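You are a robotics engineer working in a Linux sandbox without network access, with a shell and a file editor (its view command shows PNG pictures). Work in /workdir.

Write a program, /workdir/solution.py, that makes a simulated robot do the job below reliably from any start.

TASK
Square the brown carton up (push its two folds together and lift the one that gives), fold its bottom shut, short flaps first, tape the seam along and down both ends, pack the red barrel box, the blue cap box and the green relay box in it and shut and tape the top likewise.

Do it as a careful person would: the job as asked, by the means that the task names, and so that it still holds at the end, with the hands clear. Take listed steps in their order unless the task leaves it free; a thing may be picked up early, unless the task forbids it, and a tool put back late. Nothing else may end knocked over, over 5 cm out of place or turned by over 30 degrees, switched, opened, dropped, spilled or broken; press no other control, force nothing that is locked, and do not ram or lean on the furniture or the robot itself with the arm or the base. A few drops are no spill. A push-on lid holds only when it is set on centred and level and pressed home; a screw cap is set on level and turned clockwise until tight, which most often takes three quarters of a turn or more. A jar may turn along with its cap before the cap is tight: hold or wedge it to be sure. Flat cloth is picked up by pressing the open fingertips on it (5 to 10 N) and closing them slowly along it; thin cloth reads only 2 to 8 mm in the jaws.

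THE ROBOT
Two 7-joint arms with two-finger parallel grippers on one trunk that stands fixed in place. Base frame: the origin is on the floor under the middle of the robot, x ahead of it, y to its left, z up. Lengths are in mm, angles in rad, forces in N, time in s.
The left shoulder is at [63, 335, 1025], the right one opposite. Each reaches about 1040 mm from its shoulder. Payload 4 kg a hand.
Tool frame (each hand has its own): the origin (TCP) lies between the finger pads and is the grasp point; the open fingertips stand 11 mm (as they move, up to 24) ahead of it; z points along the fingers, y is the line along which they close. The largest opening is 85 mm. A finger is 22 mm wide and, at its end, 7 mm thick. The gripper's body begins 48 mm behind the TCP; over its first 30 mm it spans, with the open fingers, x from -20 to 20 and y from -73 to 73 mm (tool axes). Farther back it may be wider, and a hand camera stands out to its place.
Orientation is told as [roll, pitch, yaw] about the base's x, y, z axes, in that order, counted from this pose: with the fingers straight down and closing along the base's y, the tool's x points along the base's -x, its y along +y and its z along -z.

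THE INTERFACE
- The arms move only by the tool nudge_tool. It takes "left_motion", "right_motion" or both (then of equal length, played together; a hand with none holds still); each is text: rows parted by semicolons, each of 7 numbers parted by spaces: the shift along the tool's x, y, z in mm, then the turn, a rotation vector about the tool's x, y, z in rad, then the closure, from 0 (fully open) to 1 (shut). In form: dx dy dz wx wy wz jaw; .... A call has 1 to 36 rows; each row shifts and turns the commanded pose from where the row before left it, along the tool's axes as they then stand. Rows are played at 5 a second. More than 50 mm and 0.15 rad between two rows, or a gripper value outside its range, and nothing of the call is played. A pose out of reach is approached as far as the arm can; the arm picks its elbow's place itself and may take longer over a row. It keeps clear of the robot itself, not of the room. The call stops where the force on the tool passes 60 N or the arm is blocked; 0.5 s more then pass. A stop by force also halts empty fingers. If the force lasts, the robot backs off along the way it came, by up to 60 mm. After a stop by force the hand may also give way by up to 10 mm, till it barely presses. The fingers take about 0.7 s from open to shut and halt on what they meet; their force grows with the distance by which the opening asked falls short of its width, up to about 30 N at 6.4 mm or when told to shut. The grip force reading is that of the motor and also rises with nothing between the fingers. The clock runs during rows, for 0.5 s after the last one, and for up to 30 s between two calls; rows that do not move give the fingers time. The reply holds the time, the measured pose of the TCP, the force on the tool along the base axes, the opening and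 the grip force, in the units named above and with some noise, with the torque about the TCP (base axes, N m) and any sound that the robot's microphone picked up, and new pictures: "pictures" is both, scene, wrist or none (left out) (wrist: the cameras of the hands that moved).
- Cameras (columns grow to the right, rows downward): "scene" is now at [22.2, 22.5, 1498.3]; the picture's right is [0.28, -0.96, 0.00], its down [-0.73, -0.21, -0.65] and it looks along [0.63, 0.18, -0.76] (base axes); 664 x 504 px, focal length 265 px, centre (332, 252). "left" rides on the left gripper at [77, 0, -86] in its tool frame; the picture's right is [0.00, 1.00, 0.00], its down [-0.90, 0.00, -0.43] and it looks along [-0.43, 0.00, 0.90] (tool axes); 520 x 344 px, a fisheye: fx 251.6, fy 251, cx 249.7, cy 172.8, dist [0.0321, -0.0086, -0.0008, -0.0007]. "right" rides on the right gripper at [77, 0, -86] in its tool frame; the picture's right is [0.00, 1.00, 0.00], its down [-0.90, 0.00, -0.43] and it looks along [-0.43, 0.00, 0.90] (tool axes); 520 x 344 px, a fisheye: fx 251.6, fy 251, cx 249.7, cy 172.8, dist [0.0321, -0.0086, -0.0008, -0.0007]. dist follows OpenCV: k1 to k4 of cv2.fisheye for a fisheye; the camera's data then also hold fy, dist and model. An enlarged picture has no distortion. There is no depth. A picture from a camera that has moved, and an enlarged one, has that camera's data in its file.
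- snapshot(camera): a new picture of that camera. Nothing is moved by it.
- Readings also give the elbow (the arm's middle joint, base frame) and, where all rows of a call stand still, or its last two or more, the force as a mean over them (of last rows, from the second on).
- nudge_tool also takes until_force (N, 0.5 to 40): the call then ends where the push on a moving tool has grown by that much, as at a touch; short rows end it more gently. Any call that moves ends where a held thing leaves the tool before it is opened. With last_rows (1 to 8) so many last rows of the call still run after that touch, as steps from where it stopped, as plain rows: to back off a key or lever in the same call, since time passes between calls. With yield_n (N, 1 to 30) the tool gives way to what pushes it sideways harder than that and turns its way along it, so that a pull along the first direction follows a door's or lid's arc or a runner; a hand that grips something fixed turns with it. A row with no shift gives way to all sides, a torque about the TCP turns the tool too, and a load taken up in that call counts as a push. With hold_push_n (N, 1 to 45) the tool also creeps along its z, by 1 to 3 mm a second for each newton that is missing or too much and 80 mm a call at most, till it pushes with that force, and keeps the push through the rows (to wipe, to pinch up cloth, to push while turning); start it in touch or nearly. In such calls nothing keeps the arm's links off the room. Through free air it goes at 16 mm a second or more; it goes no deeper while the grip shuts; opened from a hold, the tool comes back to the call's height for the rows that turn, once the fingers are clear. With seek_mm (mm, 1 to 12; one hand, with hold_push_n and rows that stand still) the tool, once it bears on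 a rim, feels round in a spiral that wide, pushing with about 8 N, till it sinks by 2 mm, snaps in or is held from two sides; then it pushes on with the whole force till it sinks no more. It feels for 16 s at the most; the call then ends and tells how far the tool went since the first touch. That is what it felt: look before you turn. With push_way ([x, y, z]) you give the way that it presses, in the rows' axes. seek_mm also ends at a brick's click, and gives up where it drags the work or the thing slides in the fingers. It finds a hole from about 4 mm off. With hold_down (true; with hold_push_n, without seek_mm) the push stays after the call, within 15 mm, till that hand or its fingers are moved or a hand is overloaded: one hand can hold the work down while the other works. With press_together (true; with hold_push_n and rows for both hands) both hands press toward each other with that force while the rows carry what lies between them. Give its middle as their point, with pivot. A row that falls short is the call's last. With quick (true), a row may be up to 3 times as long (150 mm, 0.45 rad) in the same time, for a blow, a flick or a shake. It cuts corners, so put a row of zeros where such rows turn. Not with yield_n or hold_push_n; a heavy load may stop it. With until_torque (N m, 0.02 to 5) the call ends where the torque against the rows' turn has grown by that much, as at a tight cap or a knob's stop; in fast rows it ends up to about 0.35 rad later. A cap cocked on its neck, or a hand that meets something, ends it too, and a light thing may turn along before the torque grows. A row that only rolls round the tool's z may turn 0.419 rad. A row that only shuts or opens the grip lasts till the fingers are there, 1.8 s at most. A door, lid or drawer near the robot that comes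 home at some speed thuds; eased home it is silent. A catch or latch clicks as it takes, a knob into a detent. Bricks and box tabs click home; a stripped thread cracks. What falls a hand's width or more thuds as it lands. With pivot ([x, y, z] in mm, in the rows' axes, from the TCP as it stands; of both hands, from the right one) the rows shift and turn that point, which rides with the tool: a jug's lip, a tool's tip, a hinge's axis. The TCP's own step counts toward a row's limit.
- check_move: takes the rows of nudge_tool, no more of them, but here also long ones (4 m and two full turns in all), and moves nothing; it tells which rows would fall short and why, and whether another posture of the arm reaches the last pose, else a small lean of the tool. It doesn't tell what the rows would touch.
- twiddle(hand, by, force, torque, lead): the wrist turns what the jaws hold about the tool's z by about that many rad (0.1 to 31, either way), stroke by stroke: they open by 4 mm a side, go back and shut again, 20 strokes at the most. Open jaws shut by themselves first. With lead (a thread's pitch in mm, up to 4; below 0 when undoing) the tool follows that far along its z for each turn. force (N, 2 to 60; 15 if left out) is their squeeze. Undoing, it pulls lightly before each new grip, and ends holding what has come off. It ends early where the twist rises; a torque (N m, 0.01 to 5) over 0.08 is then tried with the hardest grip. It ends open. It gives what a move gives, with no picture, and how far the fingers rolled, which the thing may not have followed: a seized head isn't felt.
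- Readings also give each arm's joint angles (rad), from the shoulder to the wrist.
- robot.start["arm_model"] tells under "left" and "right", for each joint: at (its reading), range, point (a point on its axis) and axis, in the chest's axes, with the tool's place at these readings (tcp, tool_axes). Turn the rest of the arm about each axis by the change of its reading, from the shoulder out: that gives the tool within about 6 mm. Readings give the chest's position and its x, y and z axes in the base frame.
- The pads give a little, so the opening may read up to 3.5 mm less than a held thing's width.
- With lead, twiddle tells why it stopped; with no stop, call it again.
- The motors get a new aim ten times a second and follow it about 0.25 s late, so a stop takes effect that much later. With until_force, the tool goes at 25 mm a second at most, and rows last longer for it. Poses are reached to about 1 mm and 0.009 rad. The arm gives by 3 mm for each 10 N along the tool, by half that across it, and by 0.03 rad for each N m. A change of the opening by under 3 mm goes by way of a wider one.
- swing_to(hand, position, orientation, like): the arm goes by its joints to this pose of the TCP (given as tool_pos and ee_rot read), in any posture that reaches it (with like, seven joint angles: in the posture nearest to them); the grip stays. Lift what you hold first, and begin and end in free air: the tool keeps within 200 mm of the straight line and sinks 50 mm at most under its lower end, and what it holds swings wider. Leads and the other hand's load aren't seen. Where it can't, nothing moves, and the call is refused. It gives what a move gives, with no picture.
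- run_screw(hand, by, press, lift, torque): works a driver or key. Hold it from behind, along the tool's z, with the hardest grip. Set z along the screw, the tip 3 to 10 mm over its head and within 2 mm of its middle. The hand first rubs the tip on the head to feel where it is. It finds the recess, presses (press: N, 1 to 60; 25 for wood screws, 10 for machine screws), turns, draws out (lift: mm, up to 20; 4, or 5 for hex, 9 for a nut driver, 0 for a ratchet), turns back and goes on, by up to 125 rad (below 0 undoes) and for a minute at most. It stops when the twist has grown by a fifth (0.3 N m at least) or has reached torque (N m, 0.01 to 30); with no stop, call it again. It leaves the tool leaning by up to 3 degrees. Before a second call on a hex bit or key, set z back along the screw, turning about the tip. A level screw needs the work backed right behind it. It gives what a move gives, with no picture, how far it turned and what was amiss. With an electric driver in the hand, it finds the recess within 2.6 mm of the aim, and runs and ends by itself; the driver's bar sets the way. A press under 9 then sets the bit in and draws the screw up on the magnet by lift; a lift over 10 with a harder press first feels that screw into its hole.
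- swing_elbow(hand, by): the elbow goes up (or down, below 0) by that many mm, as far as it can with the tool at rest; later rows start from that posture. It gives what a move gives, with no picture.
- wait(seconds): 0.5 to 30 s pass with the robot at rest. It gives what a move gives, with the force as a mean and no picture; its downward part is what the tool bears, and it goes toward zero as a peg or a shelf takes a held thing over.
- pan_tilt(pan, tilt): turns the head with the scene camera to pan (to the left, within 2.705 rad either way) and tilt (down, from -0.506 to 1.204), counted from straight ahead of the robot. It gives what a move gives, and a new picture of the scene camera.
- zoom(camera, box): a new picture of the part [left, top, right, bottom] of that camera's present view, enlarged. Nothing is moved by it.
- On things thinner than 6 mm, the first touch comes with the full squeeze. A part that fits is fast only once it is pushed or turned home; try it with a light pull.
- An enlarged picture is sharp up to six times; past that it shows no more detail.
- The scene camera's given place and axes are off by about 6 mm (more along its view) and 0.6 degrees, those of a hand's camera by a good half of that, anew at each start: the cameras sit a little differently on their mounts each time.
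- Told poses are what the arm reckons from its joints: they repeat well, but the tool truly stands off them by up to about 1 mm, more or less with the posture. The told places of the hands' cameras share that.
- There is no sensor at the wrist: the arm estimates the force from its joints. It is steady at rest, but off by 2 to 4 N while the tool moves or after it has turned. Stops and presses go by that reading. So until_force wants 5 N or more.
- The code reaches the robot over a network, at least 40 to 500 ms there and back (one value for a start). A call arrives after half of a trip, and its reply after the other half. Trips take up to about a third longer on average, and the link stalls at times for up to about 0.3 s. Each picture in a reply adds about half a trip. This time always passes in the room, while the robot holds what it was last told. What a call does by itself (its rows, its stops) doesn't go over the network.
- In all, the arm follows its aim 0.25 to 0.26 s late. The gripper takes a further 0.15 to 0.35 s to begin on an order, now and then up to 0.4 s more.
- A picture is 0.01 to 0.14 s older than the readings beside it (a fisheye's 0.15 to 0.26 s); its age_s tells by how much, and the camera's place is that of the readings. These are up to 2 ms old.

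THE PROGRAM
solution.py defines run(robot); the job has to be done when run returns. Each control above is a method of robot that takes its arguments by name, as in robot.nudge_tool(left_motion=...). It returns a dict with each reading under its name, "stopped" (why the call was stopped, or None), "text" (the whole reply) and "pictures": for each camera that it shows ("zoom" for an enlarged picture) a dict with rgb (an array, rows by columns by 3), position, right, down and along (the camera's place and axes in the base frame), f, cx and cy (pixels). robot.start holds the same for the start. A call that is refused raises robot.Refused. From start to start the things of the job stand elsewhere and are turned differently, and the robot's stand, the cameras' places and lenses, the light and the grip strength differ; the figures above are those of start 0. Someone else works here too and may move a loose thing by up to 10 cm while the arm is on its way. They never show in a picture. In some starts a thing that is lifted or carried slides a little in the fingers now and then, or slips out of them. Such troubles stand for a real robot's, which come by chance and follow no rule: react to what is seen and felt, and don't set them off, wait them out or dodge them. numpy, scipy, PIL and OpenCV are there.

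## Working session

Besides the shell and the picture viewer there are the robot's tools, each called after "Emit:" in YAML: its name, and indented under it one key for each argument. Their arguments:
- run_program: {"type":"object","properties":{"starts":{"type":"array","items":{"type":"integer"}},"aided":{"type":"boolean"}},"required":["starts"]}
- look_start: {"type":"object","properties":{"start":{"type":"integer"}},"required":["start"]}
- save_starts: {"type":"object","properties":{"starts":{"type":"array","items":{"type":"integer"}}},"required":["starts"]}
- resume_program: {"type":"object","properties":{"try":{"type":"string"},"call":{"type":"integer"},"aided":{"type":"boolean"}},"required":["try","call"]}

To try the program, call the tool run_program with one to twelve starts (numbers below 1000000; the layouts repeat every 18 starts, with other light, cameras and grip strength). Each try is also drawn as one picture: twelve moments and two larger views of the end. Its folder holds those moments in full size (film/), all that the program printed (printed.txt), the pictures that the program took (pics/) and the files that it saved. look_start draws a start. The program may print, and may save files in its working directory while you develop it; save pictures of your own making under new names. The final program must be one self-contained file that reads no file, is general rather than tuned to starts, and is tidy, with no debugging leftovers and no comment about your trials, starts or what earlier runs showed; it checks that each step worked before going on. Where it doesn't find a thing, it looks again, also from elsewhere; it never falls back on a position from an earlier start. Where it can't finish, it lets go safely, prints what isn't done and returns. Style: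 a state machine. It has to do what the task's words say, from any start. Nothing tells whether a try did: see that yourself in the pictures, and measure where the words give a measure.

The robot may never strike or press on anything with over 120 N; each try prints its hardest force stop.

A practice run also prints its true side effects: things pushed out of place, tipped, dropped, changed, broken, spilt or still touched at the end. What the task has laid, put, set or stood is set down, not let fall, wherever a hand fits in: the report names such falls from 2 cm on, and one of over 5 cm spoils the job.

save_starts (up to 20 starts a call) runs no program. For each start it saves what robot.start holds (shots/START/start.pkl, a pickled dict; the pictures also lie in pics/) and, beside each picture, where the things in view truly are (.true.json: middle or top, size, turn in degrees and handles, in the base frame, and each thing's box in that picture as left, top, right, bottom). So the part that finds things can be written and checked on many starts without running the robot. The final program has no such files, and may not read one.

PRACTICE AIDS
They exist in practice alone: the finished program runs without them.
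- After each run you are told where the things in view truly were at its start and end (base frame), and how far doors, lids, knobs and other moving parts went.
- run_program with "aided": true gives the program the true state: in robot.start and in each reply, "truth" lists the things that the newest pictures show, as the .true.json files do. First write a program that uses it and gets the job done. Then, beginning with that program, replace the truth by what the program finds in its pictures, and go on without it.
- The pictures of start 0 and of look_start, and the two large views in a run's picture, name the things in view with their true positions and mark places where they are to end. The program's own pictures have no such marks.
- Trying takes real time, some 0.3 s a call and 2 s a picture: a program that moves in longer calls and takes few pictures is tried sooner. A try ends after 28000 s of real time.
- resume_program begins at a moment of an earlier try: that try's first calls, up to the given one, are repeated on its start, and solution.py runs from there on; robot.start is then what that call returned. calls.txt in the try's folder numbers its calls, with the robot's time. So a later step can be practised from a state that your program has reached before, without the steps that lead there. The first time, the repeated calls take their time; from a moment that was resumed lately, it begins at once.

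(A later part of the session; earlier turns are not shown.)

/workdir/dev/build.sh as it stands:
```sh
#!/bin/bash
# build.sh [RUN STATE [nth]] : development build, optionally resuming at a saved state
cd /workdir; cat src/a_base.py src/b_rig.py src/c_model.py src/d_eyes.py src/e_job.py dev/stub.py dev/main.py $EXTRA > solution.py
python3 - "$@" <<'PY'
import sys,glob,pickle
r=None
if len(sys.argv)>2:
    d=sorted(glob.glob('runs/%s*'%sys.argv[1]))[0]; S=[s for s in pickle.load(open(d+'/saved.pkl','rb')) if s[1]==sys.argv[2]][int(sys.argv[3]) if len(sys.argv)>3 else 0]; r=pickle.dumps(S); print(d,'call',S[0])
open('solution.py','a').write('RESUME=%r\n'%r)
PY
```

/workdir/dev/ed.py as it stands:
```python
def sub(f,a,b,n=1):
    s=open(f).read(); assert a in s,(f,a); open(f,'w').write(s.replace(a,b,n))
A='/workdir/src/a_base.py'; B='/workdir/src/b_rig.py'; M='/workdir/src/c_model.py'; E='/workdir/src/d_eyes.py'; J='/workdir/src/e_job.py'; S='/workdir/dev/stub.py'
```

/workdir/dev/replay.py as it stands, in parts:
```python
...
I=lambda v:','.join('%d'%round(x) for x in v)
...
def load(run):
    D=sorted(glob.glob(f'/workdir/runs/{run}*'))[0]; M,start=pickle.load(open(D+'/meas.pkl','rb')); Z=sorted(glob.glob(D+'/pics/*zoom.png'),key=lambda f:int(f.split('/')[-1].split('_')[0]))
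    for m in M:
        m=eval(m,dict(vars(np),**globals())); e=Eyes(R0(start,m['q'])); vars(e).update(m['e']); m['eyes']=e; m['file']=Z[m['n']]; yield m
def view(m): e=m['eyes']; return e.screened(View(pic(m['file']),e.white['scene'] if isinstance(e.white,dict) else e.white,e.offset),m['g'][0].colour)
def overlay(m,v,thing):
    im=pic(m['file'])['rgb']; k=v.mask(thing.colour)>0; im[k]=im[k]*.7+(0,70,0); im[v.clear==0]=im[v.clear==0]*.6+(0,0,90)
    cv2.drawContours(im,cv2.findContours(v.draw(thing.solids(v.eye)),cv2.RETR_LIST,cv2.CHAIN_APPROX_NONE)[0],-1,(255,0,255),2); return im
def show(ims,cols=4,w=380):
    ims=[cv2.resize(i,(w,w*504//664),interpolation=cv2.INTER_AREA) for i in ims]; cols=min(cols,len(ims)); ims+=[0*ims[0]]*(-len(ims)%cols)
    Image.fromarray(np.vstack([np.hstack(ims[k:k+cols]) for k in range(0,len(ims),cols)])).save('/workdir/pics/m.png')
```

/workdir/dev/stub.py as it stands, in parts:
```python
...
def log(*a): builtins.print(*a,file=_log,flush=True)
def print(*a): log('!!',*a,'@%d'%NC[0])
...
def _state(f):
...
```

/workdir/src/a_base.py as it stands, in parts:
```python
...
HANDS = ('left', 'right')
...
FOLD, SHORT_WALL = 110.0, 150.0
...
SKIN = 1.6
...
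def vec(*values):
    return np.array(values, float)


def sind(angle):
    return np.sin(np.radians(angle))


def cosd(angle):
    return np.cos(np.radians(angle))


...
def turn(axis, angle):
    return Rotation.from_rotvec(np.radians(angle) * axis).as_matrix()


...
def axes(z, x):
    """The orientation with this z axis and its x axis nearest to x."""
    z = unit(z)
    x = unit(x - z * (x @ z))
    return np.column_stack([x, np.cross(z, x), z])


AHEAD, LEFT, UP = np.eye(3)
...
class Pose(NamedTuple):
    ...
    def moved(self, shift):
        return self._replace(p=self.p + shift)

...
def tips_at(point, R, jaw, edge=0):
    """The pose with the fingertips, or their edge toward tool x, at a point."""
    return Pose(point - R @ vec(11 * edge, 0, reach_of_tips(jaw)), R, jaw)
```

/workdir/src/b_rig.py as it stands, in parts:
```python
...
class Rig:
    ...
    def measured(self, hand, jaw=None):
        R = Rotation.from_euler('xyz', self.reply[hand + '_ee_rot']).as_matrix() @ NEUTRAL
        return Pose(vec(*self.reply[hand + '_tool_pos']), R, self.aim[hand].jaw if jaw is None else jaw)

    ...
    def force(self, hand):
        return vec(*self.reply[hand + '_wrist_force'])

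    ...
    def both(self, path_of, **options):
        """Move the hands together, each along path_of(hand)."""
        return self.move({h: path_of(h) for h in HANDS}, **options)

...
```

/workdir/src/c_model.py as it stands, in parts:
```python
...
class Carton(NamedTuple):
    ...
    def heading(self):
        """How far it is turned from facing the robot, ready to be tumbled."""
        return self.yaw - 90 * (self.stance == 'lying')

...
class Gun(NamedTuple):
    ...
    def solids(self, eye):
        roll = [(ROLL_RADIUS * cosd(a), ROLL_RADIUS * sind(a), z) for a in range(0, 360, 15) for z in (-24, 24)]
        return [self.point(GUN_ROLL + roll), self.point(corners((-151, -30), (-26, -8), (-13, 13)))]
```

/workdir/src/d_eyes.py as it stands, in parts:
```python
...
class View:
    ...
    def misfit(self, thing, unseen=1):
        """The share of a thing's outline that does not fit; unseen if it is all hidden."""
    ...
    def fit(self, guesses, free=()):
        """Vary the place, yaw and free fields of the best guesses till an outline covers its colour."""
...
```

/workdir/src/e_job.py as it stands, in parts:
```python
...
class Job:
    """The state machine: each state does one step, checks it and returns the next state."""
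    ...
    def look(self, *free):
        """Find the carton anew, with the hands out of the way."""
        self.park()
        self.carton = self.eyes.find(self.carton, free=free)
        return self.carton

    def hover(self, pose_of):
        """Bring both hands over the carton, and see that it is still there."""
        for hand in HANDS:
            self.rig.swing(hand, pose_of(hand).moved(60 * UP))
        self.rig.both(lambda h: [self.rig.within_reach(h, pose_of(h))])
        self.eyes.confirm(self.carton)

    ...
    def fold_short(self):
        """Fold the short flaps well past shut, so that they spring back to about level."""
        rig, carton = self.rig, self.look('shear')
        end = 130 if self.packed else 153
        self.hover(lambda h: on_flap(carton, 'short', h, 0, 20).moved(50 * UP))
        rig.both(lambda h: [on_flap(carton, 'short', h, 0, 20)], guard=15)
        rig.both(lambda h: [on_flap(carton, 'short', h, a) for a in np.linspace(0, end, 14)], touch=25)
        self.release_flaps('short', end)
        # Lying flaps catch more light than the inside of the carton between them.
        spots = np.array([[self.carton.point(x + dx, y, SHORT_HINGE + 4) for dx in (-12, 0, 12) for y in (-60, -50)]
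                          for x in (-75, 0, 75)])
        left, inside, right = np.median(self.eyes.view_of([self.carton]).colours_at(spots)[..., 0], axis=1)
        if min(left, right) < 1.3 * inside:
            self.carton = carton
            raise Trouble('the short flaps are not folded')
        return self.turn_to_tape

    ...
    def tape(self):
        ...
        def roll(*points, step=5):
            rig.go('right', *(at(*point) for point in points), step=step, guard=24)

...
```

View /workdir/pics/m.png

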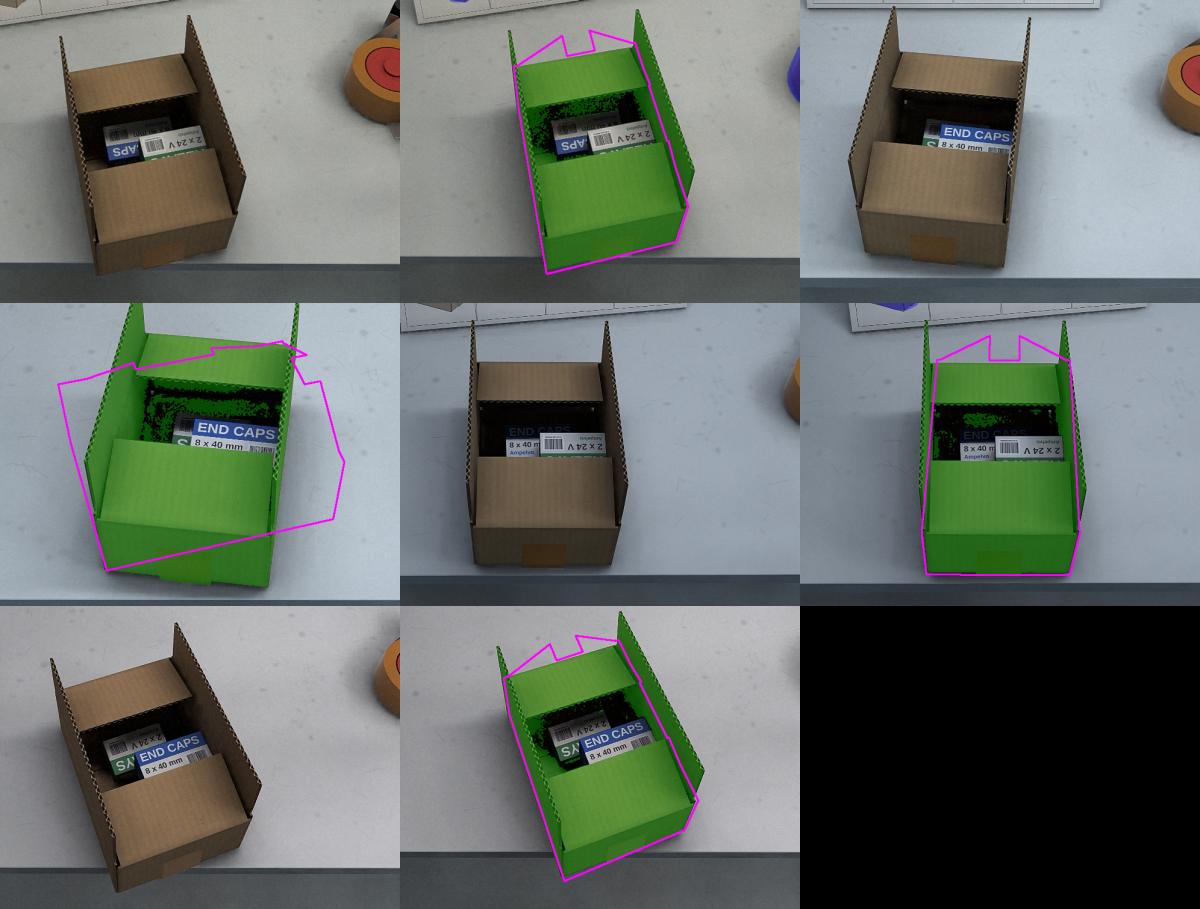

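```bash
cd /workdir && grep -E "^(6[0-9]|10[0-4]|13[6-9]|14[0-3]) " runs/047_start10/trace.txt | cut -c1-260; echo; grep -E "pack_box" runs/047_start2/trace.txt | cut -c1-130; python3 - <<'E'
import re
t=open('/workdir/runs/047_start1/log.txt').read().split('\n')
print([l[:60] for l in t if l.startswith('!!') or 'STOP' in l][-30:])
E
```

```text
60 swing_t square:23/hover:3 t111 l p578,129,871 q38,74,2,135,-1,105,-195 F4,-1,0 w55| r p575,-283,871 q11,66,3,151,-2,97,-161 F1,0,-3 w43| C583,-3,742 y-89 t0  
61 nudge_t square:23/hover:3 t113 l p578,129,871 q38,74,2,135,-1,105,-195 F4,-2,0 w55| r p575,-283,871 q11,66,3,151,-2,97,-161 F2,0,-3 w55| C583,-3,742 y-89 t0  
62 nudge_t square:23/hover:4 t114 l p578,129,811 q38,82,3,141,-2,92,-194 F2,-2,0 w55| r p575,-283,811 q11,75,4,157,-3,83,-161 F2,-1,-4 w55| C583,-3,742 y-89 t0  
64 nudge_t square:24 t117 l p578,129,761 q39,90,3,144,-3,81,-194 F3,1,1 w55| r p575,-283,761 q10,83,2,160,-2,71,-162 F0,0,0 w55| C583,-3,742 y-89 t0  
65 nudge_t square:26 t119 l p579,118,760 q43,92,5,139,-2,86,-197 F-2,23,6 w56| r p575,-273,761 q15,83,4,159,-1,72,-167 F0,-24,4 w55| C583,-3,742 y-89 t0  
66 nudge_t square:28 t125 l p580,152,762 q8,87,-18,156,-20,66,-165 F-1,1,-1 w55| r p587,-220,889 q34,69,9,140,11,108,-185 F1,1,1 w55| C588,32,782 y-87 t20  stopped in row 27 (right hand): the arm 
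67 nudge_t recover:2/back_off:5 t127 l p581,159,791 q6,83,-18,156,-20,72,-165 F0,-1,-2 w55| r p587,-216,919 q35,66,9,135,11,115,-184 F0,0,0 w55| C588,22,742 y-87 t0  
68 nudge_t check_stance:2/park:7 t129 l p580,160,980 q6,58,-18,133,-18,118,-176 F-1,0,1 w55| r p587,-216,919 q35,66,9,135,11,115,-184 F0,1,-1 w55| C588,22,742 y-87 t0  
69 swing_t check_stance:2/park:9 t135 l p430,350,1090 q-12,14,-7,156,0,144,5 F2,0,4 w55| r p587,-216,919 q35,66,9,135,11,115,-184 F-2,1,-1 w55| C588,22,742 y-87 t0  
101 nudge_t square:24 t206 l p575,130,761 q38,89,3,145,-3,80,-191 F1,1,-2 w55| r p562,-282,761 q11,82,3,164,-4,69,-164 F-1,-2,0 w55| C577,-1,742 y-91 t0  
102 nudge_t square:26 t208 l p576,120,760 q42,91,5,141,-2,84,-194 F-1,25,6 w56| r p563,-271,761 q16,82,5,163,-3,70,-168 F-2,-26,3 w55| C577,-1,742 y-91 t0  
103 nudge_t square:28 t214 l p578,152,762 q7,87,-18,156,-20,66,-163 F2,2,-1 w56| r p577,-220,888 q34,67,8,143,12,106,-188 F-1,-2,-1 w55| C584,32,782 y-89 t19  stopped in row 27 (right hand): the arm 
104 nudge_t recover:2/back_off:5 t216 l p578,161,790 q5,82,-19,156,-20,72,-162 F0,1,-1 w55| r p577,-215,918 q35,64,8,139,12,113,-188 F0,-1,-1 w55| C586,30,742 y-89 t0  
136 nudge_t square:23/hover:4 t292 l p575,131,810 q40,81,5,142,-4,91,-191 F1,0,0 w55| r p562,-282,811 q11,72,2,162,-2,80,-165 F0,-2,-1 w55| C576,-1,742 y-91 t0  
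138 nudge_t square:24 t295 l p574,130,761 q38,89,3,145,-3,81,-192 F0,-2,-1 w55| r p562,-282,761 q11,81,3,165,-3,68,-164 F1,1,2 w55| C576,-1,742 y-91 t0  
139 nudge_t square:26 t297 l p575,120,761 q42,91,5,141,-2,84,-195 F-2,26,7 w56| r p563,-271,760 q16,82,6,164,-2,69,-169 F0,-26,4 w55| C576,-1,742 y-91 t0  
140 nudge_t square:28 t303 l p574,130,764 q2,90,-27,157,-23,64,-157 F-2,2,0 w55| r p562,-150,881 q36,68,4,144,-3,103,-190 F1,-3,1 w55| C576,1,746 y-90 t2 LW=82  
141 swing_e square:28 t304 l p574,130,763 q9,88,-15,157,-38,66,-145 F-2,2,0 w55| r p562,-150,881 q36,68,4,144,-3,103,-189 F1,-1,0 w55| C576,1,746 y-90 t2 LW=82  
142 nudge_t square:28 t305 l p574,132,764 q-6,92,-28,160,-46,64,-130 F-1,1,-4 w55| r p562,-130,883 q40,69,4,140,-3,105,-193 F1,-1,0 w55| C576,2,747 y-90 t3  

300 nudge_t pack_box:5 t720 l p522,217,962 q29,36,3,172,5,90,-30 F-1,1,-1 w44| r p430,-351,1090 q-2,14,4,157,-1,144,7 F-1,-1,2 w43
302 nudge_t pack_box:7 t724 l p522,-43,961 q75,65,2,123,12,114,-78 F0,1,-2 w44| r p430,-351,1090 q-2,14,4,157,-1,144,7 F-1,-1,1 w4
303 nudge_t pack_box:8 t727 l p522,-72,896 q79,75,2,125,13,102,-84 F-1,-1,0 w44| r p430,-351,1090 q-2,14,4,157,-1,144,7 F0,1,1 w43
304 nudge_t pack_box:9 t730 l p521,-78,836 q80,83,3,130,13,89,-86 F0,-2,-1 w44| r p430,-351,1090 q-2,14,4,157,-1,144,7 F0,0,0 w43|
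305 nudge_t pack_box:10 t734 l p522,-79,777 q80,92,4,134,13,76,-88 F0,2,5 w44| r p430,-351,1090 q-2,14,4,157,-1,144,7 F-1,-1,1 w43
306 nudge_t pack_box:11/put:2 t735 l p522,-79,777 q81,92,4,134,13,76,-88 F1,2,4 w44| r p430,-351,1090 q-2,14,4,157,-1,144,7 F-1,-1
307 nudge_t pack_box:11/put:4 t736 l p522,-79,777 q80,92,4,134,13,76,-88 F1,1,0 w58| r p430,-351,1090 q-2,14,4,157,-1,144,7 F0,0,1
308 nudge_t pack_box:14 t739 l p521,-43,846 q75,77,3,140,13,84,-82 F2,0,-2 w58| r p430,-351,1090 q-2,14,4,157,-1,144,7 F1,0,1 w43|
309 nudge_t pack_box:21 t742 l p521,-42,976 q75,63,2,121,11,117,-77 F3,3,-1 w58| r p430,-351,1090 q-2,14,4,157,-1,144,7 F1,0,1 w43
320 nudge_t pack_box:5 t764 l p522,218,962 q39,36,17,172,-2,90,-24 F1,0,-1 w46| r p430,-351,1090 q-2,14,4,157,-1,144,7 F0,-1,0 w43
322 nudge_t pack_box:7 t768 l p523,-43,962 q81,65,14,123,4,114,-73 F-1,1,-2 w46| r p430,-351,1090 q-2,14,4,157,-1,144,7 F0,0,1 w43
323 nudge_t pack_box:8 t771 l p522,-13,896 q78,66,13,142,4,92,-70 F3,-1,-1 w46| r p430,-351,1090 q-2,14,4,157,-1,144,7 F0,0,1 w43|
324 nudge_t pack_box:9 t774 l p522,-6,837 q76,74,13,151,3,77,-70 F-1,1,1 w46| r p430,-351,1090 q-2,14,4,157,-1,144,7 F0,-1,1 w43| 
325 nudge_t pack_box:10 t778 l p522,-6,778 q76,83,13,154,3,64,-71 F1,-1,4 w46| r p430,-351,1090 q-2,14,4,157,-1,144,7 F1,0,0 w43| 
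326 nudge_t pack_box:11/put:2 t779 l p522,-6,778 q76,83,13,154,3,64,-71 F0,-1,3 w46| r p430,-351,1090 q-2,14,4,157,-1,144,7 F1,0,1
327 nudge_t pack_box:11/put:4 t780 l p522,-6,778 q76,83,13,154,3,64,-71 F1,-2,-1 w57| r p430,-351,1090 q-2,14,4,157,-1,144,7 F0,-1
328 nudge_t pack_box:14 t783 l p522,-43,847 q82,77,14,140,3,85,-75 F1,0,-3 w57| r p430,-351,1090 q-2,14,4,157,-1,144,7 F0,-1,0 w43
329 nudge_t pack_box:17 t785 l p522,-42,846 q82,77,14,140,3,85,-75 F1,0,-3 w3| r p430,-351,1090 q-2,14,4,157,-1,144,7 F0,-1,0 w43|
330 nudge_t pack_box:18 t788 l p522,-43,796 q82,84,14,144,3,74,-76 F-2,-1,4 w3| r p430,-351,1090 q-2,14,4,157,-1,144,7 F0,-1,1 w43
331 nudge_t pack_box:21 t791 l p522,-41,977 q80,63,13,122,3,116,-71 F-1,0,0 w57| r p430,-351,1090 q-2,14,4,157,-1,144,7 F0,-2,0 w4
342 nudge_t pack_box:5 t815 l p522,218,962 q35,36,12,172,0,90,-25 F0,0,0 w44| r p430,-351,1090 q-2,14,4,157,-1,144,7 F0,-2,2 w43| 
344 nudge_t pack_box:7 t819 l p522,-42,961 q81,65,13,123,4,114,-73 F0,0,0 w44| r p430,-351,1090 q-2,14,4,157,-1,144,7 F0,0,0 w43| 
345 nudge_t pack_box:8 t822 l p522,-42,896 q81,71,13,134,4,97,-74 F1,1,-1 w44| r p430,-351,1090 q-2,14,4,157,-1,144,7 F0,-1,1 w43|
346 nudge_t pack_box:9 t825 l p522,-42,836 q81,78,13,140,4,83,-75 F-1,0,1 w44| r p430,-351,1090 q-2,14,4,157,-1,144,7 F1,-2,0 w43|
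347 nudge_t pack_box:10 t828 l p523,-43,809 q81,83,13,142,3,77,-76 F-1,-1,0 w44| r p430,-351,1090 q-2,14,4,157,-1,144,7 F-1,0,2 w4
348 nudge_t pack_box:11/put:2 t829 l p523,-41,809 q80,82,13,143,3,77,-76 F0,-2,-1 w44| r p430,-351,1090 q-2,14,4,157,-1,144,7 F0,0
349 nudge_t pack_box:11/put:4 t830 l p522,-42,810 q81,82,13,143,4,76,-76 F0,0,-2 w57| r p430,-351,1090 q-2,14,4,157,-1,144,7 F0,-1
350 nudge_t pack_box:14 t832 l p522,-41,848 q81,76,13,140,4,85,-76 F1,-1,-1 w57| r p430,-351,1090 q-2,14,4,157,-1,144,7 F-1,-3,1 w
351 nudge_t pack_box:21 t834 l p521,-41,977 q81,63,13,121,4,118,-74 F1,1,-1 w57| r p430,-351,1090 q-2,14,4,157,-1,144,7 F0,-2,1 w4
['!! tape: stopped in row 5 (right hand): the force on the too', '!! inspect_tape: the bottom is not wholly taped @464', '  STOP 496 tape:25 stopped in row 19 (right hand): the force', '!! tape: stopped in row 19 (right hand): the force on the to', '!! inspect_tape: the bottom is not wholly taped @511', '  STOP 552 tape:32 stopped in row 13 (right hand): the force', '!! tape: stopped in row 13 (right hand): the force on the to', '!! inspect_tape: the bottom is not wholly taped @566', '  STOP 601 tape:28 stopped in row 17 (right hand): the force', '!! tape: stopped in row 17 (right hand): the force on the to', '!! inspect_tape: the bottom is not wholly taped @615', '  STOP 796 pack_box:18 stopped in row 3 (left hand): the for', '  STOP 813 pack_box:10 stopped in row 2 (left hand): the for', '  STOP 862 fold_long:17 stopped in row 3 (left hand): the fo', '!! fold_long: the carton is not to be seen @890', '  STOP 925 fold_long:18 stopped in row 26 (right hand): the ', '!! fold_long: stopped in row 26 (right hand): the force on t', '  STOP 986 tape:25 stopped in row 23 (right hand): the force', '!! tape: stopped in row 23 (right hand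): the force on the to', '!! inspect_tape: the top is not wholly taped @1000', '  STOP 1032 tape:25 stopped in row 23 (right hand): the forc', '!! tape: stopped in row 23 (right hand): the force on the to', '!! inspect_tape: the top is not wholly taped @1046', '  STOP 1078 tape:25 stopped in row 16 (right hand): the forc', '!! tape: stopped in row 16 (right hand): the force on the to', '!! inspect_tape: the top is not wholly taped @1092', '  STOP 1124 tape:25 stopped in row 14 (right hand): the forc', '!! tape: stopped in row 14 (right hand): the force on the to', '!! inspect_tape: the top is not wholly taped @1138', '!! Not done: tape the top @1138']
```

```bash
cd /workdir && cat > dev/tr.sh <<'E'
#!/bin/bash
# tr.sh RUN regex [from to]
grep -E "$2" /workdir/runs/$1/trace.txt | awk -v a=${3:-0} -v b=${4:-99999} '$1>=a&&$1<=b' | sed -E 's/ q[-0-9,]+//g; s/ (nudge_t|swing_t) / /; s/ r p43[01],-35[01],1090 F[-0-9,]+ w4[23]\|//; s/ l p43[01],3[45][019],1090 F[-0-9,]+ w4[23]\|//' | cut -c1-200
E
chmod +x dev/tr.sh; dev/tr.sh 047_start2 'fold_long:(1[5-9]|2[0-4]) ' ; echo;  dev/tr.sh 047_start1 'tape:' 170 250 | grep -v swing_e| sed -E 's/ l p[^|]*\|//'; echo; dev/tr.sh 047_start7 ' tape:' 170 250 | grep -v swing_e| sed -E 's/ l p[^|]*\|//'
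```

```text
153 fold_long:21 t377 l p521,70,992 F-1,0,1 w0| r p527,-157,993 F-2,-1,1 w0| C524,33,864 y-178 t90  
154 fold_long:23 t383 l p524,-4,940 F3,-5,10 w0| r p526,-83,940 F0,4,6 w0| C526,36,864 y-178 t90  
397 fold_long:16 t962 l p522,-19,869 F0,0,-1 w21| r p518,-158,918 F0,0,-2 w0| C523,32,790 y-2 t90 Lt=75 Rt=76  
398 fold_long:17 t965 l p527,-19,837 F-1,-1,3 w22| r p518,-158,919 F0,0,-1 w0| C523,32,790 y-2 t90 Lt=75 Rt=76  stopped in row 3 (left hand): the force 
399 fold_long:18 t971 l p528,-18,837 F-1,3,3 w21| r p521,-91,888 F-2,-7,3 w0| C539,82,790 y-8 t90 Bt=5 Lt=75 Rt=76  
400 fold_long:19 t976 l p525,70,982 F-1,-2,1 w0| r p520,-88,887 F0,0,1 w0| C540,87,790 y-9 t90 Lt=75 Rt=76  
401 fold_long:20 t977 l p525,69,982 F-1,-1,0 w0| r p520,-88,858 F-1,0,1 w0| C540,89,790 y-8 t90 Lt=75 Rt=76  
402 fold_long:21 t979 l p525,69,917 F1,0,2 w0| r p520,-88,858 F0,0,1 w0| C540,89,790 y-8 t90 Lt=75 Rt=76  
403 fold_long:23 t985 l p523,-1,859 F-1,-1,0 w0| r p520,-88,858 F-1,-2,1 w0| C540,89,790 y-8 t90 Lt=75 Rt=76  
451 fold_long:16 t1082 l p525,-18,868 F0,1,-2 w21| r p521,-157,919 F2,0,-1 w0| C526,33,790 y-2 t90 Lt=75 Rt=76  
452 fold_long:17 t1086 l p527,-18,803 F0,2,9 w21| r p520,-157,919 F1,0,0 w0| C526,33,790 y-2 t90 Lt=99 Rt=100  
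453 fold_long:18 t1092 l p528,-9,802 F2,9,8 w21| r p526,-95,896 F-4,-17,16 w0| C527,38,790 y-1 t90 Bt=45 Lt=100 Rt=101  
454 fold_long:19 t1097 l p528,70,983 F1,-1,1 w0| r p523,-86,889 F-2,-2,5 w0| C526,41,790 y-2 t90 Bt=55  
455 fold_long:20 t1098 l p529,70,982 F1,0,1 w0| r p524,-82,866 F-1,3,12 w0| C526,41,790 y-2 t90  
456 fold_long:21 t1100 l p528,70,918 F2,-1,0 w0| r p524,-82,866 F-1,2,11 w0| C526,41,790 y-2 t90  
457 fold_long:23 t1106 l p527,-4,865 F0,-4,8 w0| r p524,-83,865 F-1,1,11 w0| C526,40,790 y-2 t90  

182 tape:16 t501 r p536,-278,983 F2,4,-5 w22| C400,-18,864 y-161 t90 Bb=53 Fb=52  
183 tape:16 t503 r p536,-278,983 F2,3,-5 w22| C400,-18,864 y-161 t90 Bb=53 Fb=52  
184 tape:17 t504 r p536,-278,983 F3,4,-7 w22| C400,-18,864 y-161 t90 Bb=53 Fb=52  
185 tape:18 t507 r p536,-278,983 F3,4,-8 w22| C400,-18,864 y-161 t90  
186 tape:20 t510 r p556,-230,1151 F1,4,-6 w22| C400,-18,864 y-161 t90  
188 tape:20 t515 r p607,-35,1137 F0,2,-7 w22| C400,-18,864 y-161 t90  
190 tape:20 t518 r p646,-21,1088 F0,1,-6 w22| C400,-18,864 y-161 t90  
192 tape:20 t521 r p686,-9,998 F2,3,-4 w22| C400,-18,864 y-161 t90  
194 tape:22 t525 r p683,-10,1025 F6,2,-6 w23| C397,-20,867 y-161 t90 rip, rip, rip 
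195 tape:23 t533 r p565,-48,1120 F1,1,-4 w22| C401,-19,864 y-161 t90  
196 tape:23 t536 r p529,-60,1122 F0,1,-4 w22| C401,-19,864 y-161 t90  
198 tape:25 t542 r p441,-87,1120 F0,1,7 w22| C401,-19,864 y-161 t90 rip, rip, rip, rip 
199 tape:26 t543 r p441,-87,1120 F-2,0,-7 w22| C400,-18,864 y-161 t90  stopped in row 3 (left hand): the held t
200 tape:26 t548 r p441,-87,1120 F-4,1,-6 w22| C400,-18,864 y-161 t90  
201 tape:28 t550 r p438,-89,1120 F3,-3,-1 w22| C400,-18,864 y-161 t90  stopped in row 4 (right hand): the force
208 inspect_tape:2/look:2/park:9 t576 r p462,-402,772 F-3,-4,-2 w52| C400,-18,864 y-161 t90  
209 inspect_tape:2/look:2/park:7 t577 r p462,-402,802 F0,-3,-2 w52| C400,-18,864 y-161 t90  
211 inspect_tape:2/look:2/park:7 t580 r p462,-402,979 F-3,-4,-1 w52| C400,-18,864 y-161 t90  
212 inspect_tape:2/look:2/park:9 t583 r p429,-350,1091 F-1,-3,-2 w52| C400,-18,864 y-161 t90  
213 inspect_tape:2/look:2/park:9 t584 C400,-18,864 y-161 t90  
231 tape:16 t621 r p536,-278,984 F0,4,-4 w22| C400,-18,864 y-161 t90  
232 tape:16 t622 r p536,-278,984 F0,4,-4 w22| C400,-18,864 y-161 t90  
233 tape:17 t624 r p536,-278,984 F0,4,-3 w22| C400,-18,864 y-161 t90  
234 tape:18 t627 r p536,-278,984 F0,4,-3 w22| C401,-19,864 y-161 t90  
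235 tape:20 t630 r p556,-229,1151 F-1,2,-4 w22| C401,-19,864 y-161 t90  
237 tape:20 t635 r p606,-34,1137 F0,3,-4 w22| C401,-19,864 y-161 t90  
239 tape:20 t638 r p645,-21,1088 F0,2,-5 w22| C401,-19,864 y-161 t90  
241 tape:20 t641 r p686,-8,998 F-2,3,-3 w22| C401,-19,864 y-161 t90  
243 tape:22 t645 r p683,-10,1024 F10,2,-8 w23| C398,-21,867 y-161 t90 rip, rip, rip 
244 tape:23 t653 r p564,-48,1120 F0,2,-2 w22| C401,-20,864 y-161 t90  
245 tape:23 t656 r p529,-60,1122 F0,0,-4 w22| C401,-20,864 y-161 t90  
247 tape:25 t660 r p479,-73,1120 F0,0,1 w22| C400,-19,864 y-161 t90 rip, rip, rip stopped in row 16 (right hand): the forc

179 tape:16 t427 r p489,-278,984 F1,1,-4 w22| C336,-12,864 y-154 t90 Bb=53 Fb=52 Rb=96  
180 tape:16 t428 r p489,-278,984 F2,1,-4 w22| C336,-12,864 y-154 t90 Bb=53 Fb=52 Rb=96  
181 tape:17 t430 r p489,-278,984 F1,1,-5 w22| C336,-12,864 y-154 t90 Bb=53 Fb=52 Rb=96  
182 tape:18 t433 r p489,-278,984 F2,1,-4 w22| C336,-12,864 y-154 t90 Rb=96  
183 tape:20 t436 r p520,-198,1152 F2,2,-5 w22| C336,-12,864 y-154 t90 Rb=96  
185 tape:20 t440 r p541,1,1138 F1,1,-5 w22| C336,-12,864 y-154 t90  
187 tape:20 t441 r p578,20,1089 F-1,2,-2 w22| C336,-12,864 y-154 t90  
189 tape:20 t444 r p617,39,999 F2,2,-4 w22| C336,-12,864 y-154 t90  
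191 tape:22 t447 r p613,36,1026 F6,4,-5 w22| C332,-15,867 y-154 t90 rip, rip 
192 tape:23 t455 r p502,-19,1120 F2,1,-4 w22| C336,-13,864 y-154 t90  
193 tape:23 t457 r p468,-35,1123 F0,-1,-5 w22| C336,-13,864 y-154 t90  
195 tape:25 t463 r p386,-76,1116 F0,0,3 w22| C336,-13,864 y-154 t90 rip, rip, rip 
196 tape:26 t464 r p386,-76,1116 F0,-1,-2 w22| C336,-13,864 y-154 t90  stopped in row 3 (left hand): the held t
197 tape:26 t468 r p386,-76,1117 F-2,-1,-3 w22| C336,-13,864 y-154 t90  
198 tape:28 t472 r p323,-106,1116 F3,2,10 w22| C336,-12,864 y-154 t90 rip, rip 
199 tape:29 t476 r p323,-107,1116 F2,0,11 w22| C337,-14,864 y-154 t90  
200 tape:30 t479 r p283,-127,1121 F1,-1,-6 w22| C337,-14,864 y-154 t90 rip 
202 tape:32 t487 r p139,-197,1055 F0,1,0 w22| C337,-14,864 y-154 t90  
203 tape:32 t491 r p104,-214,996 F0,-2,-6 w22| C337,-14,864 y-154 t90  
204 tape:33 t494 r p114,-208,963 F-12,-6,0 w22| C341,-13,867 y-154 t90 rip, rip 
205 tape:36 t495 r p154,-190,1021 F-4,-1,-5 w22| C338,-14,864 y-154 t90  
206 tape:36 t496 r p166,-184,1031 F-3,-1,-5 w22| C338,-14,864 y-154 t90  
207 tape:36 t497 r p175,-179,1039 F-5,-3,-5 w22| C338,-14,865 y-154 t90 snap 
208 tape:40 t498 r p158,-188,1038 F0,1,-5 w22| C338,-15,864 y-154 t90  
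209 tape:41 t499 r p159,-188,1038 F0,1,-5 w22| C336,-11,864 y-154 t90  
```

```bash
cd /workdir && for r in runs/046* runs/047*; do echo $r $(grep -i -m1 "  cal" $r/log.txt); grep -i "see . orange" $r/log.txt | head -4 | tr '\n' ';' | sed 's/  see//g; s/orange//g'; echo;  grep -iE "see m (red|green|blue)" $r/log.txt | head -3 | tr '\n' ';' | sed 's/  see//g'; echo; done; cat > /tmp/a.py <<'E'
exec(open('dev/replay.py').read())
ims=[]
for run in ('047_start1','047_start7','047_start2'):
    seen=set()
    for m in load(run):
        if m['state']=='take_gun' and isinstance(m['r'],Gun) and m['who'] not in seen:
            seen.add(m['who']); ims.append(overlay(m,view(m),m['t']))
show(ims[::2]+ims[1::2],3,450)
E
python3 /tmp/a.py
```

```text
runs/046_start3 cal 6 [ 0.8 -0.2 3.1 0.1 0. 0. ] edge 348.0


runs/046_start7 cal 4 [ 3.9 -2.3 7.4 -0. -0.3 0.4] edge 247.0


runs/047_start0 cal 6 [-7.1 0.1 1.8 0.3 0. -0.2] edge 397.0
 m  605,-329,10,0 m0.16 e-4,2,0;
 m red 557,267,126,0 m0.05 e0,-1,0; m green 745,318,-68,0 m0.10 e-1,-2,-1; m blue 609,406,-43,0 m0.11 e0,-2,-1;
runs/047_start1 cal 6 [-0.1 7.1 6.1 0.3 0.2 -0.2] edge 296.0
 m  504,-378,10,0 m0.12 e-5,3,0; m  505,-377,11,0 m0.12 e-4,4,1;  SEE c  503,-379,10,0 m0.06 e-6,2,0; m  504,-373,11,0 m0.12 e-5,4,1;
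 m red 393,295,74,0 m0.05 e-1,1,-1; m green 694,321,142,0 m0.09 e-1,-1,0; m blue 565,398,-170,0 m0.11 e0,0,0;
runs/047_start10 cal 6 [-0.1 2. 8.8 0.6 -0.1 0. ] edge 447.0
 m  656,-379,10,0 m0.16 e-3,2,0;
 m red 525,199,-140,0 m0.07 e-2,0,0; m green 680,364,117,0 m0.05 e-1,0,0; m blue 682,194,75,0 m0.08 e-1,1,-1;
runs/047_start2 cal 6 [ 0.7 1.3 -3.3 -0.4 0.1 0.1] edge 398.0
 m  609,-329,11,0 m0.14 e0,2,1; m  608,-329,11,0 m0.11 e-1,2,1; c  607,-331,10,0 m0.09 e-2,0,0; m  613,-327,11,0 m0.11 e0,1,0;
 m red 489,367,170,0 m0.05 e-3,-2,0; m green 643,328,145,0 m0.08 e-4,-2,0; m blue 783,322,-31,0 m0.12 e-5,-1,1;
runs/047_start4 cal 6 [-3. 3.5 -9.1 0.7 -0.3 -0.2] edge 348.0
 m  556,-426,11,0 m0.12 e-3,5,1; m  556,-426,11,0 m0.12 e-3,5,1; c  555,-428,10,0 m0.07 e-4,3,0; m  555,-420,11,0 m0.12 e-3,5,0;
 m red 441,228,167,0 m0.05 e0,-1,1; m green 741,296,-71,0 m0.11 e-3,-1,0; m blue 603,214,99,0 m0.09 e-2,-1,0;
runs/047_start7 CAL 5 [ 4.9 -2.1 8.7 -0. -0.2 0.4] edge 247.0
 m  459,-428,11,0 m0.12 e0,3,1; m  458,-428,11,0 m0.12 e-1,3,1; c  457,-430,10,0 m0.06 e-2,1,0;
 m red 330,208,60,0 m0.04 e-3,0,1; m green 448,251,-125,0 m0.10 e-4,0,-1; m blue 593,112,-17,0 m0.11 e-4,1,1;
```

View /workdir/pics/m.png

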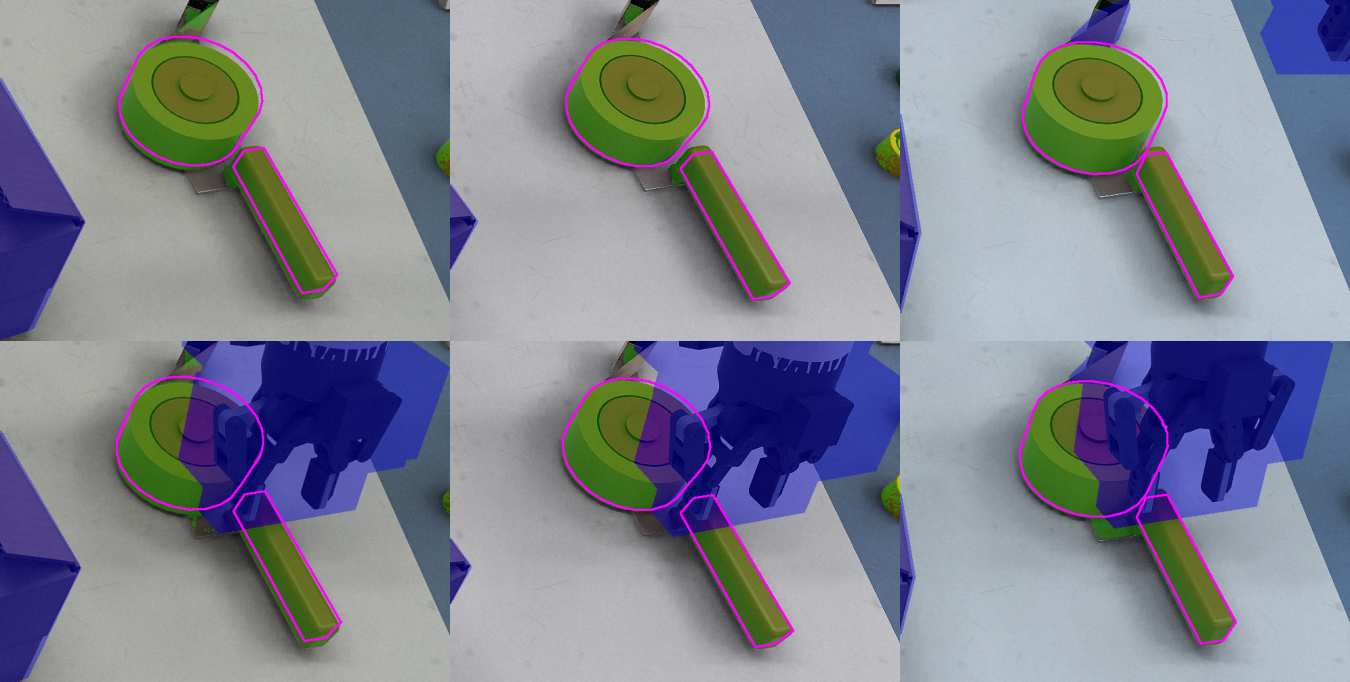

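```bash
cd /workdir && python3 - <<'E'
exec(open('dev/ed.py').read())
sub(M,"for z in (-24, 24)]","for z in (-27, 20)]")
sub(M,"(-26, -8), (-13, 13))","(-26, -8), (-16, 10))")
sub(J,"step=step, guard=24)","step=step, guard=38)")
sub(J,"for y in (-60, -50)]","for y in (-35, -25)]")
sub(J,"min(left, right) < 1.3 * inside","min(left, right) < 1.4 * inside")
E
cat > /tmp/a.py <<'E'
exec(open('dev/replay.py').read())
for run in ('047_start0','047_start1','047_start10','047_start7','047_start2','047_start4'):
    for m in load(run):
        if isinstance(m['r'],Gun) and m['who']=='measure':
            v=view(m); r=v.fit([m['r']]); print(run,I(r.place-m['t'].place),'%.1f %.2f'%(r.yaw-m['t'].yaw,v.misfit(r))); break
E
python3 /tmp/a.py
cat > dev/x_sq.py <<'E'


def square(self):
    rig, flat = self.rig, self.look('shear')
    place, frame = flat.place, turn(UP, flat.heading())
    def at_fold(hand, angle, push=0):
        if hand == 'right':
            tip = vec(-12, push - FOLD - SHORT_WALL * cosd(angle) - 2 * SKIN * sind(angle),
                      SHORT_WALL * sind(angle) - 4.2 - np.clip(angle - 40, 0, 22))
            return tips_at(place + frame @ tip, frame @ axes(-UP, -LEFT), .35, edge=-1)
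        lean = np.interp(angle, (45, 60, 75, 88), (0, 5, 15, 28))
        tip = vec(0, FOLD + 2 * SKIN * sind(angle) - push, 1 + 22 * sind(lean))
        return tips_at(place + frame @ tip, frame @ turn(AHEAD, -lean) @ axes(-UP, LEFT), .35, edge=-1)
    def st(*a):
        T=TRUTH; log(*a,[(n,T[n].get('now'),T[n].get('tilt'),T[n]['centre']) for n in ('brown carton','left wall','right wall')],[(I(rig.measured(h).p),I(rig.force(h))) for h in HANDS])
    self.hover(lambda h: at_fold(h, 2, -10).moved(50 * UP))
    rig.both(lambda h: [at_fold(h, 2, -10)], guard=15); st('down')
    rig.both(lambda h: [at_fold(h, 2, 20).moved(-1.5 * UP)], step=5); st('push')
    for point in ((4,20),(6, 20),(9,18),(9,18),(9,21),(9,24),(9,27),(9,30)):
        rig.both(lambda h: [at_fold(h, *point)], step=8); st(point)
Job.square=_state(square)
E
EXTRA=dev/x_sq.py dev/build.sh 047_start10 square
```

```text
047_start0 -3,1,0 0.3 0.17
047_start1 -3,1,0 0.3 0.11
047_start10 0,0,0 0.4 0.16
047_start7 1,1,0 0.9 0.11
047_start2 2,0,0 0.6 0.13
047_start4 -1,3,0 0.4 0.11
runs/047_start10 call 56
```

Emit:
resume_program:
  try: "047_start10"
  call: 56
  aided: true

```text
start 10: the program crashed; ended at 118 s after 9 calls; force stops 0; side effects: none; picture: runs/048_start10/film.png
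truly, at the start (base frame, mm): brown carton middle [626.0, -5.0, 742.0], turned -75.0 degrees; red barrel box middle [527.0, 199.0, 755.0], turned -140.0 degrees; brown carton inside top [586.0, -16.0, 818.0], turned -75.0 degrees; blue cap box middle [683.0, 193.0, 758.0], turned 76.0 degrees; green relay box middle [681.0, 364.0, 756.0], turned 117.0 degrees; brown carton back bottom flap middle [583.0, -172.0, 751.0], turned to 0.0 degrees (shut 90.0, open 0.0); brown carton back wall middle [666.0, -149.0, 751.0], turned to 178.0 degrees (shut 90.0, open 0.0); brown carton front bottom flap middle [543.0, -28.0, 742.0], turned to 0.0 degrees (shut 90.0, open 0.0); brown carton left bottom flap middle [537.0, 7.0, 748.0], turned to 0.0 degrees (shut 90.0, open 0.0); brown carton left wall middle [617.0, 29.0, 748.0], turned to 2.0 degrees (shut 90.0, open 0.0); brown carton back top flap middle [749.0, -126.0, 751.0], turned to 0.0 degrees (shut 90.0, open 0.0); red tape gun middle [659.0, -381.0, 769.0], turned 10.0 degrees; brown carton front top flap middle [709.0, 18.0, 742.0], turned to 0.0 degrees (shut 90.0, open 0.0); brown carton left top flap middle [696.0, 51.0, 748.0], turned to 0.0 degrees (shut 90.0, open 0.0)
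truly, at the end (base frame, mm): brown carton middle [583.0, -3.0, 742.0], turned -89.0 degrees; red barrel box middle [527.0, 199.0, 755.0], turned -140.0 degrees; brown carton inside top [540.0, -3.0, 818.0], turned -89.0 degrees; blue cap box middle [683.0, 193.0, 758.0], turned 76.0 degrees; green relay box middle [681.0, 364.0, 756.0], turned 117.0 degrees; brown carton left wall middle [582.0, 32.0, 748.0], turned to 2.0 degrees (shut 90.0, open 0.0); brown carton right wall middle [585.0, -188.0, 744.0], turned to 2.0 degrees (shut 90.0, open 0.0); brown carton right bottom flap middle [502.0, -189.0, 744.0], turned to 0.1 degrees (shut 90.0, open 0.0); brown carton left bottom flap middle [500.0, 31.0, 748.0], turned to 0.0 degrees (shut 90.0, open 0.0); brown carton left top flap middle [665.0, 33.0, 748.0], turned to 0.0 degrees (shut 90.0, open 0.0); brown carton back wall middle [584.0, -153.0, 751.0], turned to 178.0 degrees (shut 90.0, open 0.0); brown carton right top flap middle [667.0, -187.0, 744.0], turned to 0.1 degrees (shut 90.0, open 0.0); red tape gun middle [659.0, -381.0, 769.0], turned 10.0 degrees; brown carton back bottom flap middle [498.0, -154.0, 751.0], turned to 0.0 degrees (shut 90.0, open 0.0); brown carton front bottom flap middle [496.0, -4.0, 742.0], turned to 0.1 degrees (shut 90.0, open 0.0); brown carton front top flap middle [669.0, -2.0, 742.0], turned to 0.1 degrees (shut 90.0, open 0.0)
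truly, parts that move: brown carton back bottom flap turns from 90 (shut) to 0 (open) degrees: 0 at the start, 0 to 0 on the way, 0 at the end; brown carton back wall turns from 90 (shut) to 0 (open) degrees: 178 at the start, 178 to 178 on the way, 178 at the end; brown carton front bottom flap turns from 90 (shut) to 0 (open) degrees: 0 at the start, 0 to 0.1 on the way, 0.1 at the end; brown carton left bottom flap turns from 90 (shut) to 0 (open) degrees: 0 at the start, 0 to 0 on the way, 0 at the end; brown carton left wall turns from 90 (shut) to 0 (open) degrees: 2 at the start, 2 to 2 on the way, 2 at the end; brown carton back top flap turns from 90 (shut) to 0 (open) degrees: 0 at the start, 0 to 0 on the way, 0 at the end; brown carton front top flap turns from 90 (shut) to 0 (open) degrees: 0 at the start, 0 to 0.1 on the way, 0.1 at the end; brown carton left top flap turns from 90 (shut) to 0 (open) degrees: 0 at the start, 0 to 0 on the way, 0 at the end
Traceback (most recent call last):
  File "solution.py", line 1430, in run
    job.run(state)
    ~~~~~~~^^^^^^^
  File "solution.py", line 806, in run
    state = state()
  File "solution.py", line 1417, in g
    try: return f(job)
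                ~^^^^^
  File "solution.py", line 1447, in square
    rig.both(lambda h: [at_fold(h, 2, -10)], guard=15); st('down')
                                                        ~~^^^^^^^^
  File "solution.py", line 1445, in st
    T=TRUTH; log(*a,[(n,T[n].get('now'),T[n].get('tilt'),T[n]['centre']) for n in ('brown carton','left wall','right wall')],[(I(rig.measured(h).p),I(rig.force(h))) for h in HANDS])
                        ~^^^
KeyError: 'right wall'
```

```bash
cd /workdir && cat runs/048*/log.txt | cut -c1-330
```

```text
== square 57
  see m lying 581,-2,91,88,0,0 m0.05 e-2,1,0
  see c lying 581,-2,91,88,0,0 m0.04 e-2,1,0
```

```bash
cd /workdir && sed -i "s/'left wall','right wall')\]/'left wall','right wall') if n in T]/; s/\[(n,T\[n\].get/[(n[0],T[n].get/" dev/x_sq.py && EXTRA=dev/x_sq.py dev/build.sh 047_start10 square
```

```text
runs/047_start10 call 56
```

Emit:
resume_program:
  try: "047_start10"
  call: 56
  aided: true

```text
start 10: the program ran to its end; ended at 126 s after 18 calls; force stops 0; side effects: w carton is still touched; w carton right is still touched; w carton back is still touched; w carton left is still touched; picture: runs/049_start10/film.png
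truly, at the start (base frame, mm): brown carton middle [626.0, -5.0, 742.0], turned -75.0 degrees; red barrel box middle [527.0, 199.0, 755.0], turned -140.0 degrees; brown carton inside top [586.0, -16.0, 818.0], turned -75.0 degrees; blue cap box middle [683.0, 193.0, 758.0], turned 76.0 degrees; green relay box middle [681.0, 364.0, 756.0], turned 117.0 degrees; brown carton back bottom flap middle [583.0, -172.0, 751.0], turned to 0.0 degrees (shut 90.0, open 0.0); brown carton back wall middle [666.0, -149.0, 751.0], turned to 178.0 degrees (shut 90.0, open 0.0); brown carton front bottom flap middle [543.0, -28.0, 742.0], turned to 0.0 degrees (shut 90.0, open 0.0); brown carton left bottom flap middle [537.0, 7.0, 748.0], turned to 0.0 degrees (shut 90.0, open 0.0); brown carton left wall middle [617.0, 29.0, 748.0], turned to 2.0 degrees (shut 90.0, open 0.0); brown carton back top flap middle [749.0, -126.0, 751.0], turned to 0.0 degrees (shut 90.0, open 0.0); red tape gun middle [659.0, -381.0, 769.0], turned 10.0 degrees; brown carton front top flap middle [709.0, 18.0, 742.0], turned to 0.0 degrees (shut 90.0, open 0.0); brown carton left top flap middle [696.0, 51.0, 748.0], turned to 0.0 degrees (shut 90.0, open 0.0)
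truly, at the end (base frame, mm): brown carton middle [583.0, -3.0, 742.0], turned -89.0 degrees; red barrel box middle [527.0, 199.0, 755.0], turned -140.0 degrees; brown carton inside top [541.0, -3.0, 818.0], turned -89.0 degrees; blue cap box middle [683.0, 193.0, 758.0], turned 76.0 degrees; green relay box middle [681.0, 364.0, 756.0], turned 117.0 degrees; brown carton left wall middle [583.0, 34.0, 758.0], turned to 9.4 degrees (shut 90.0, open 0.0); brown carton right wall middle [586.0, -187.0, 754.0], turned to 9.4 degrees (shut 90.0, open 0.0); brown carton right bottom flap middle [503.0, -188.0, 754.0], turned to 0.1 degrees (shut 90.0, open 0.0); brown carton left bottom flap middle [500.0, 33.0, 758.0], turned to 0.0 degrees (shut 90.0, open 0.0); brown carton left top flap middle [665.0, 35.0, 758.0], turned to 0.0 degrees (shut 90.0, open 0.0); brown carton back wall middle [585.0, -151.0, 770.0], turned to 170.6 degrees (shut 90.0, open 0.0); brown carton right top flap middle [668.0, -186.0, 754.0], turned to 0.1 degrees (shut 90.0, open 0.0); brown carton back bottom flap middle [499.0, -152.0, 770.0], turned to 0.0 degrees (shut 90.0, open 0.0); brown carton front bottom flap middle [497.0, -4.0, 742.0], turned to 0.1 degrees (shut 90.0, open 0.0); red tape gun middle [659.0, -381.0, 769.0], turned 10.0 degrees; brown carton front top flap middle [670.0, -1.0, 742.0], turned to 0.1 degrees (shut 90.0, open 0.0)
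truly, parts that move: brown carton back bottom flap turns from 90 (shut) to 0 (open) degrees: 0 at the start, 0 to 0 on the way, 0 at the end; brown carton back wall turns from 90 (shut) to 0 (open) degrees: 178 at the start, 170.6 to 178 on the way, 170.6 at the end; brown carton front bottom flap turns from 90 (shut) to 0 (open) degrees: 0 at the start, 0 to 0.1 on the way, 0.1 at the end; brown carton left bottom flap turns from 90 (shut) to 0 (open) degrees: 0 at the start, 0 to 0 on the way, 0 at the end; brown carton left wall turns from 90 (shut) to 0 (open) degrees: 2 at the start, 2 to 9.4 on the way, 9.4 at the end; brown carton back top flap turns from 90 (shut) to 0 (open) degrees: 0 at the start, 0 to 0 on the way, 0 at the end; brown carton front top flap turns from 90 (shut) to 0 (open) degrees: 0 at the start, 0 to 0.1 on the way, 0.1 at the end; brown carton left top flap turns from 90 (shut) to 0 (open) degrees: 0 at the start, 0 to 0 on the way, 0 at the end
```

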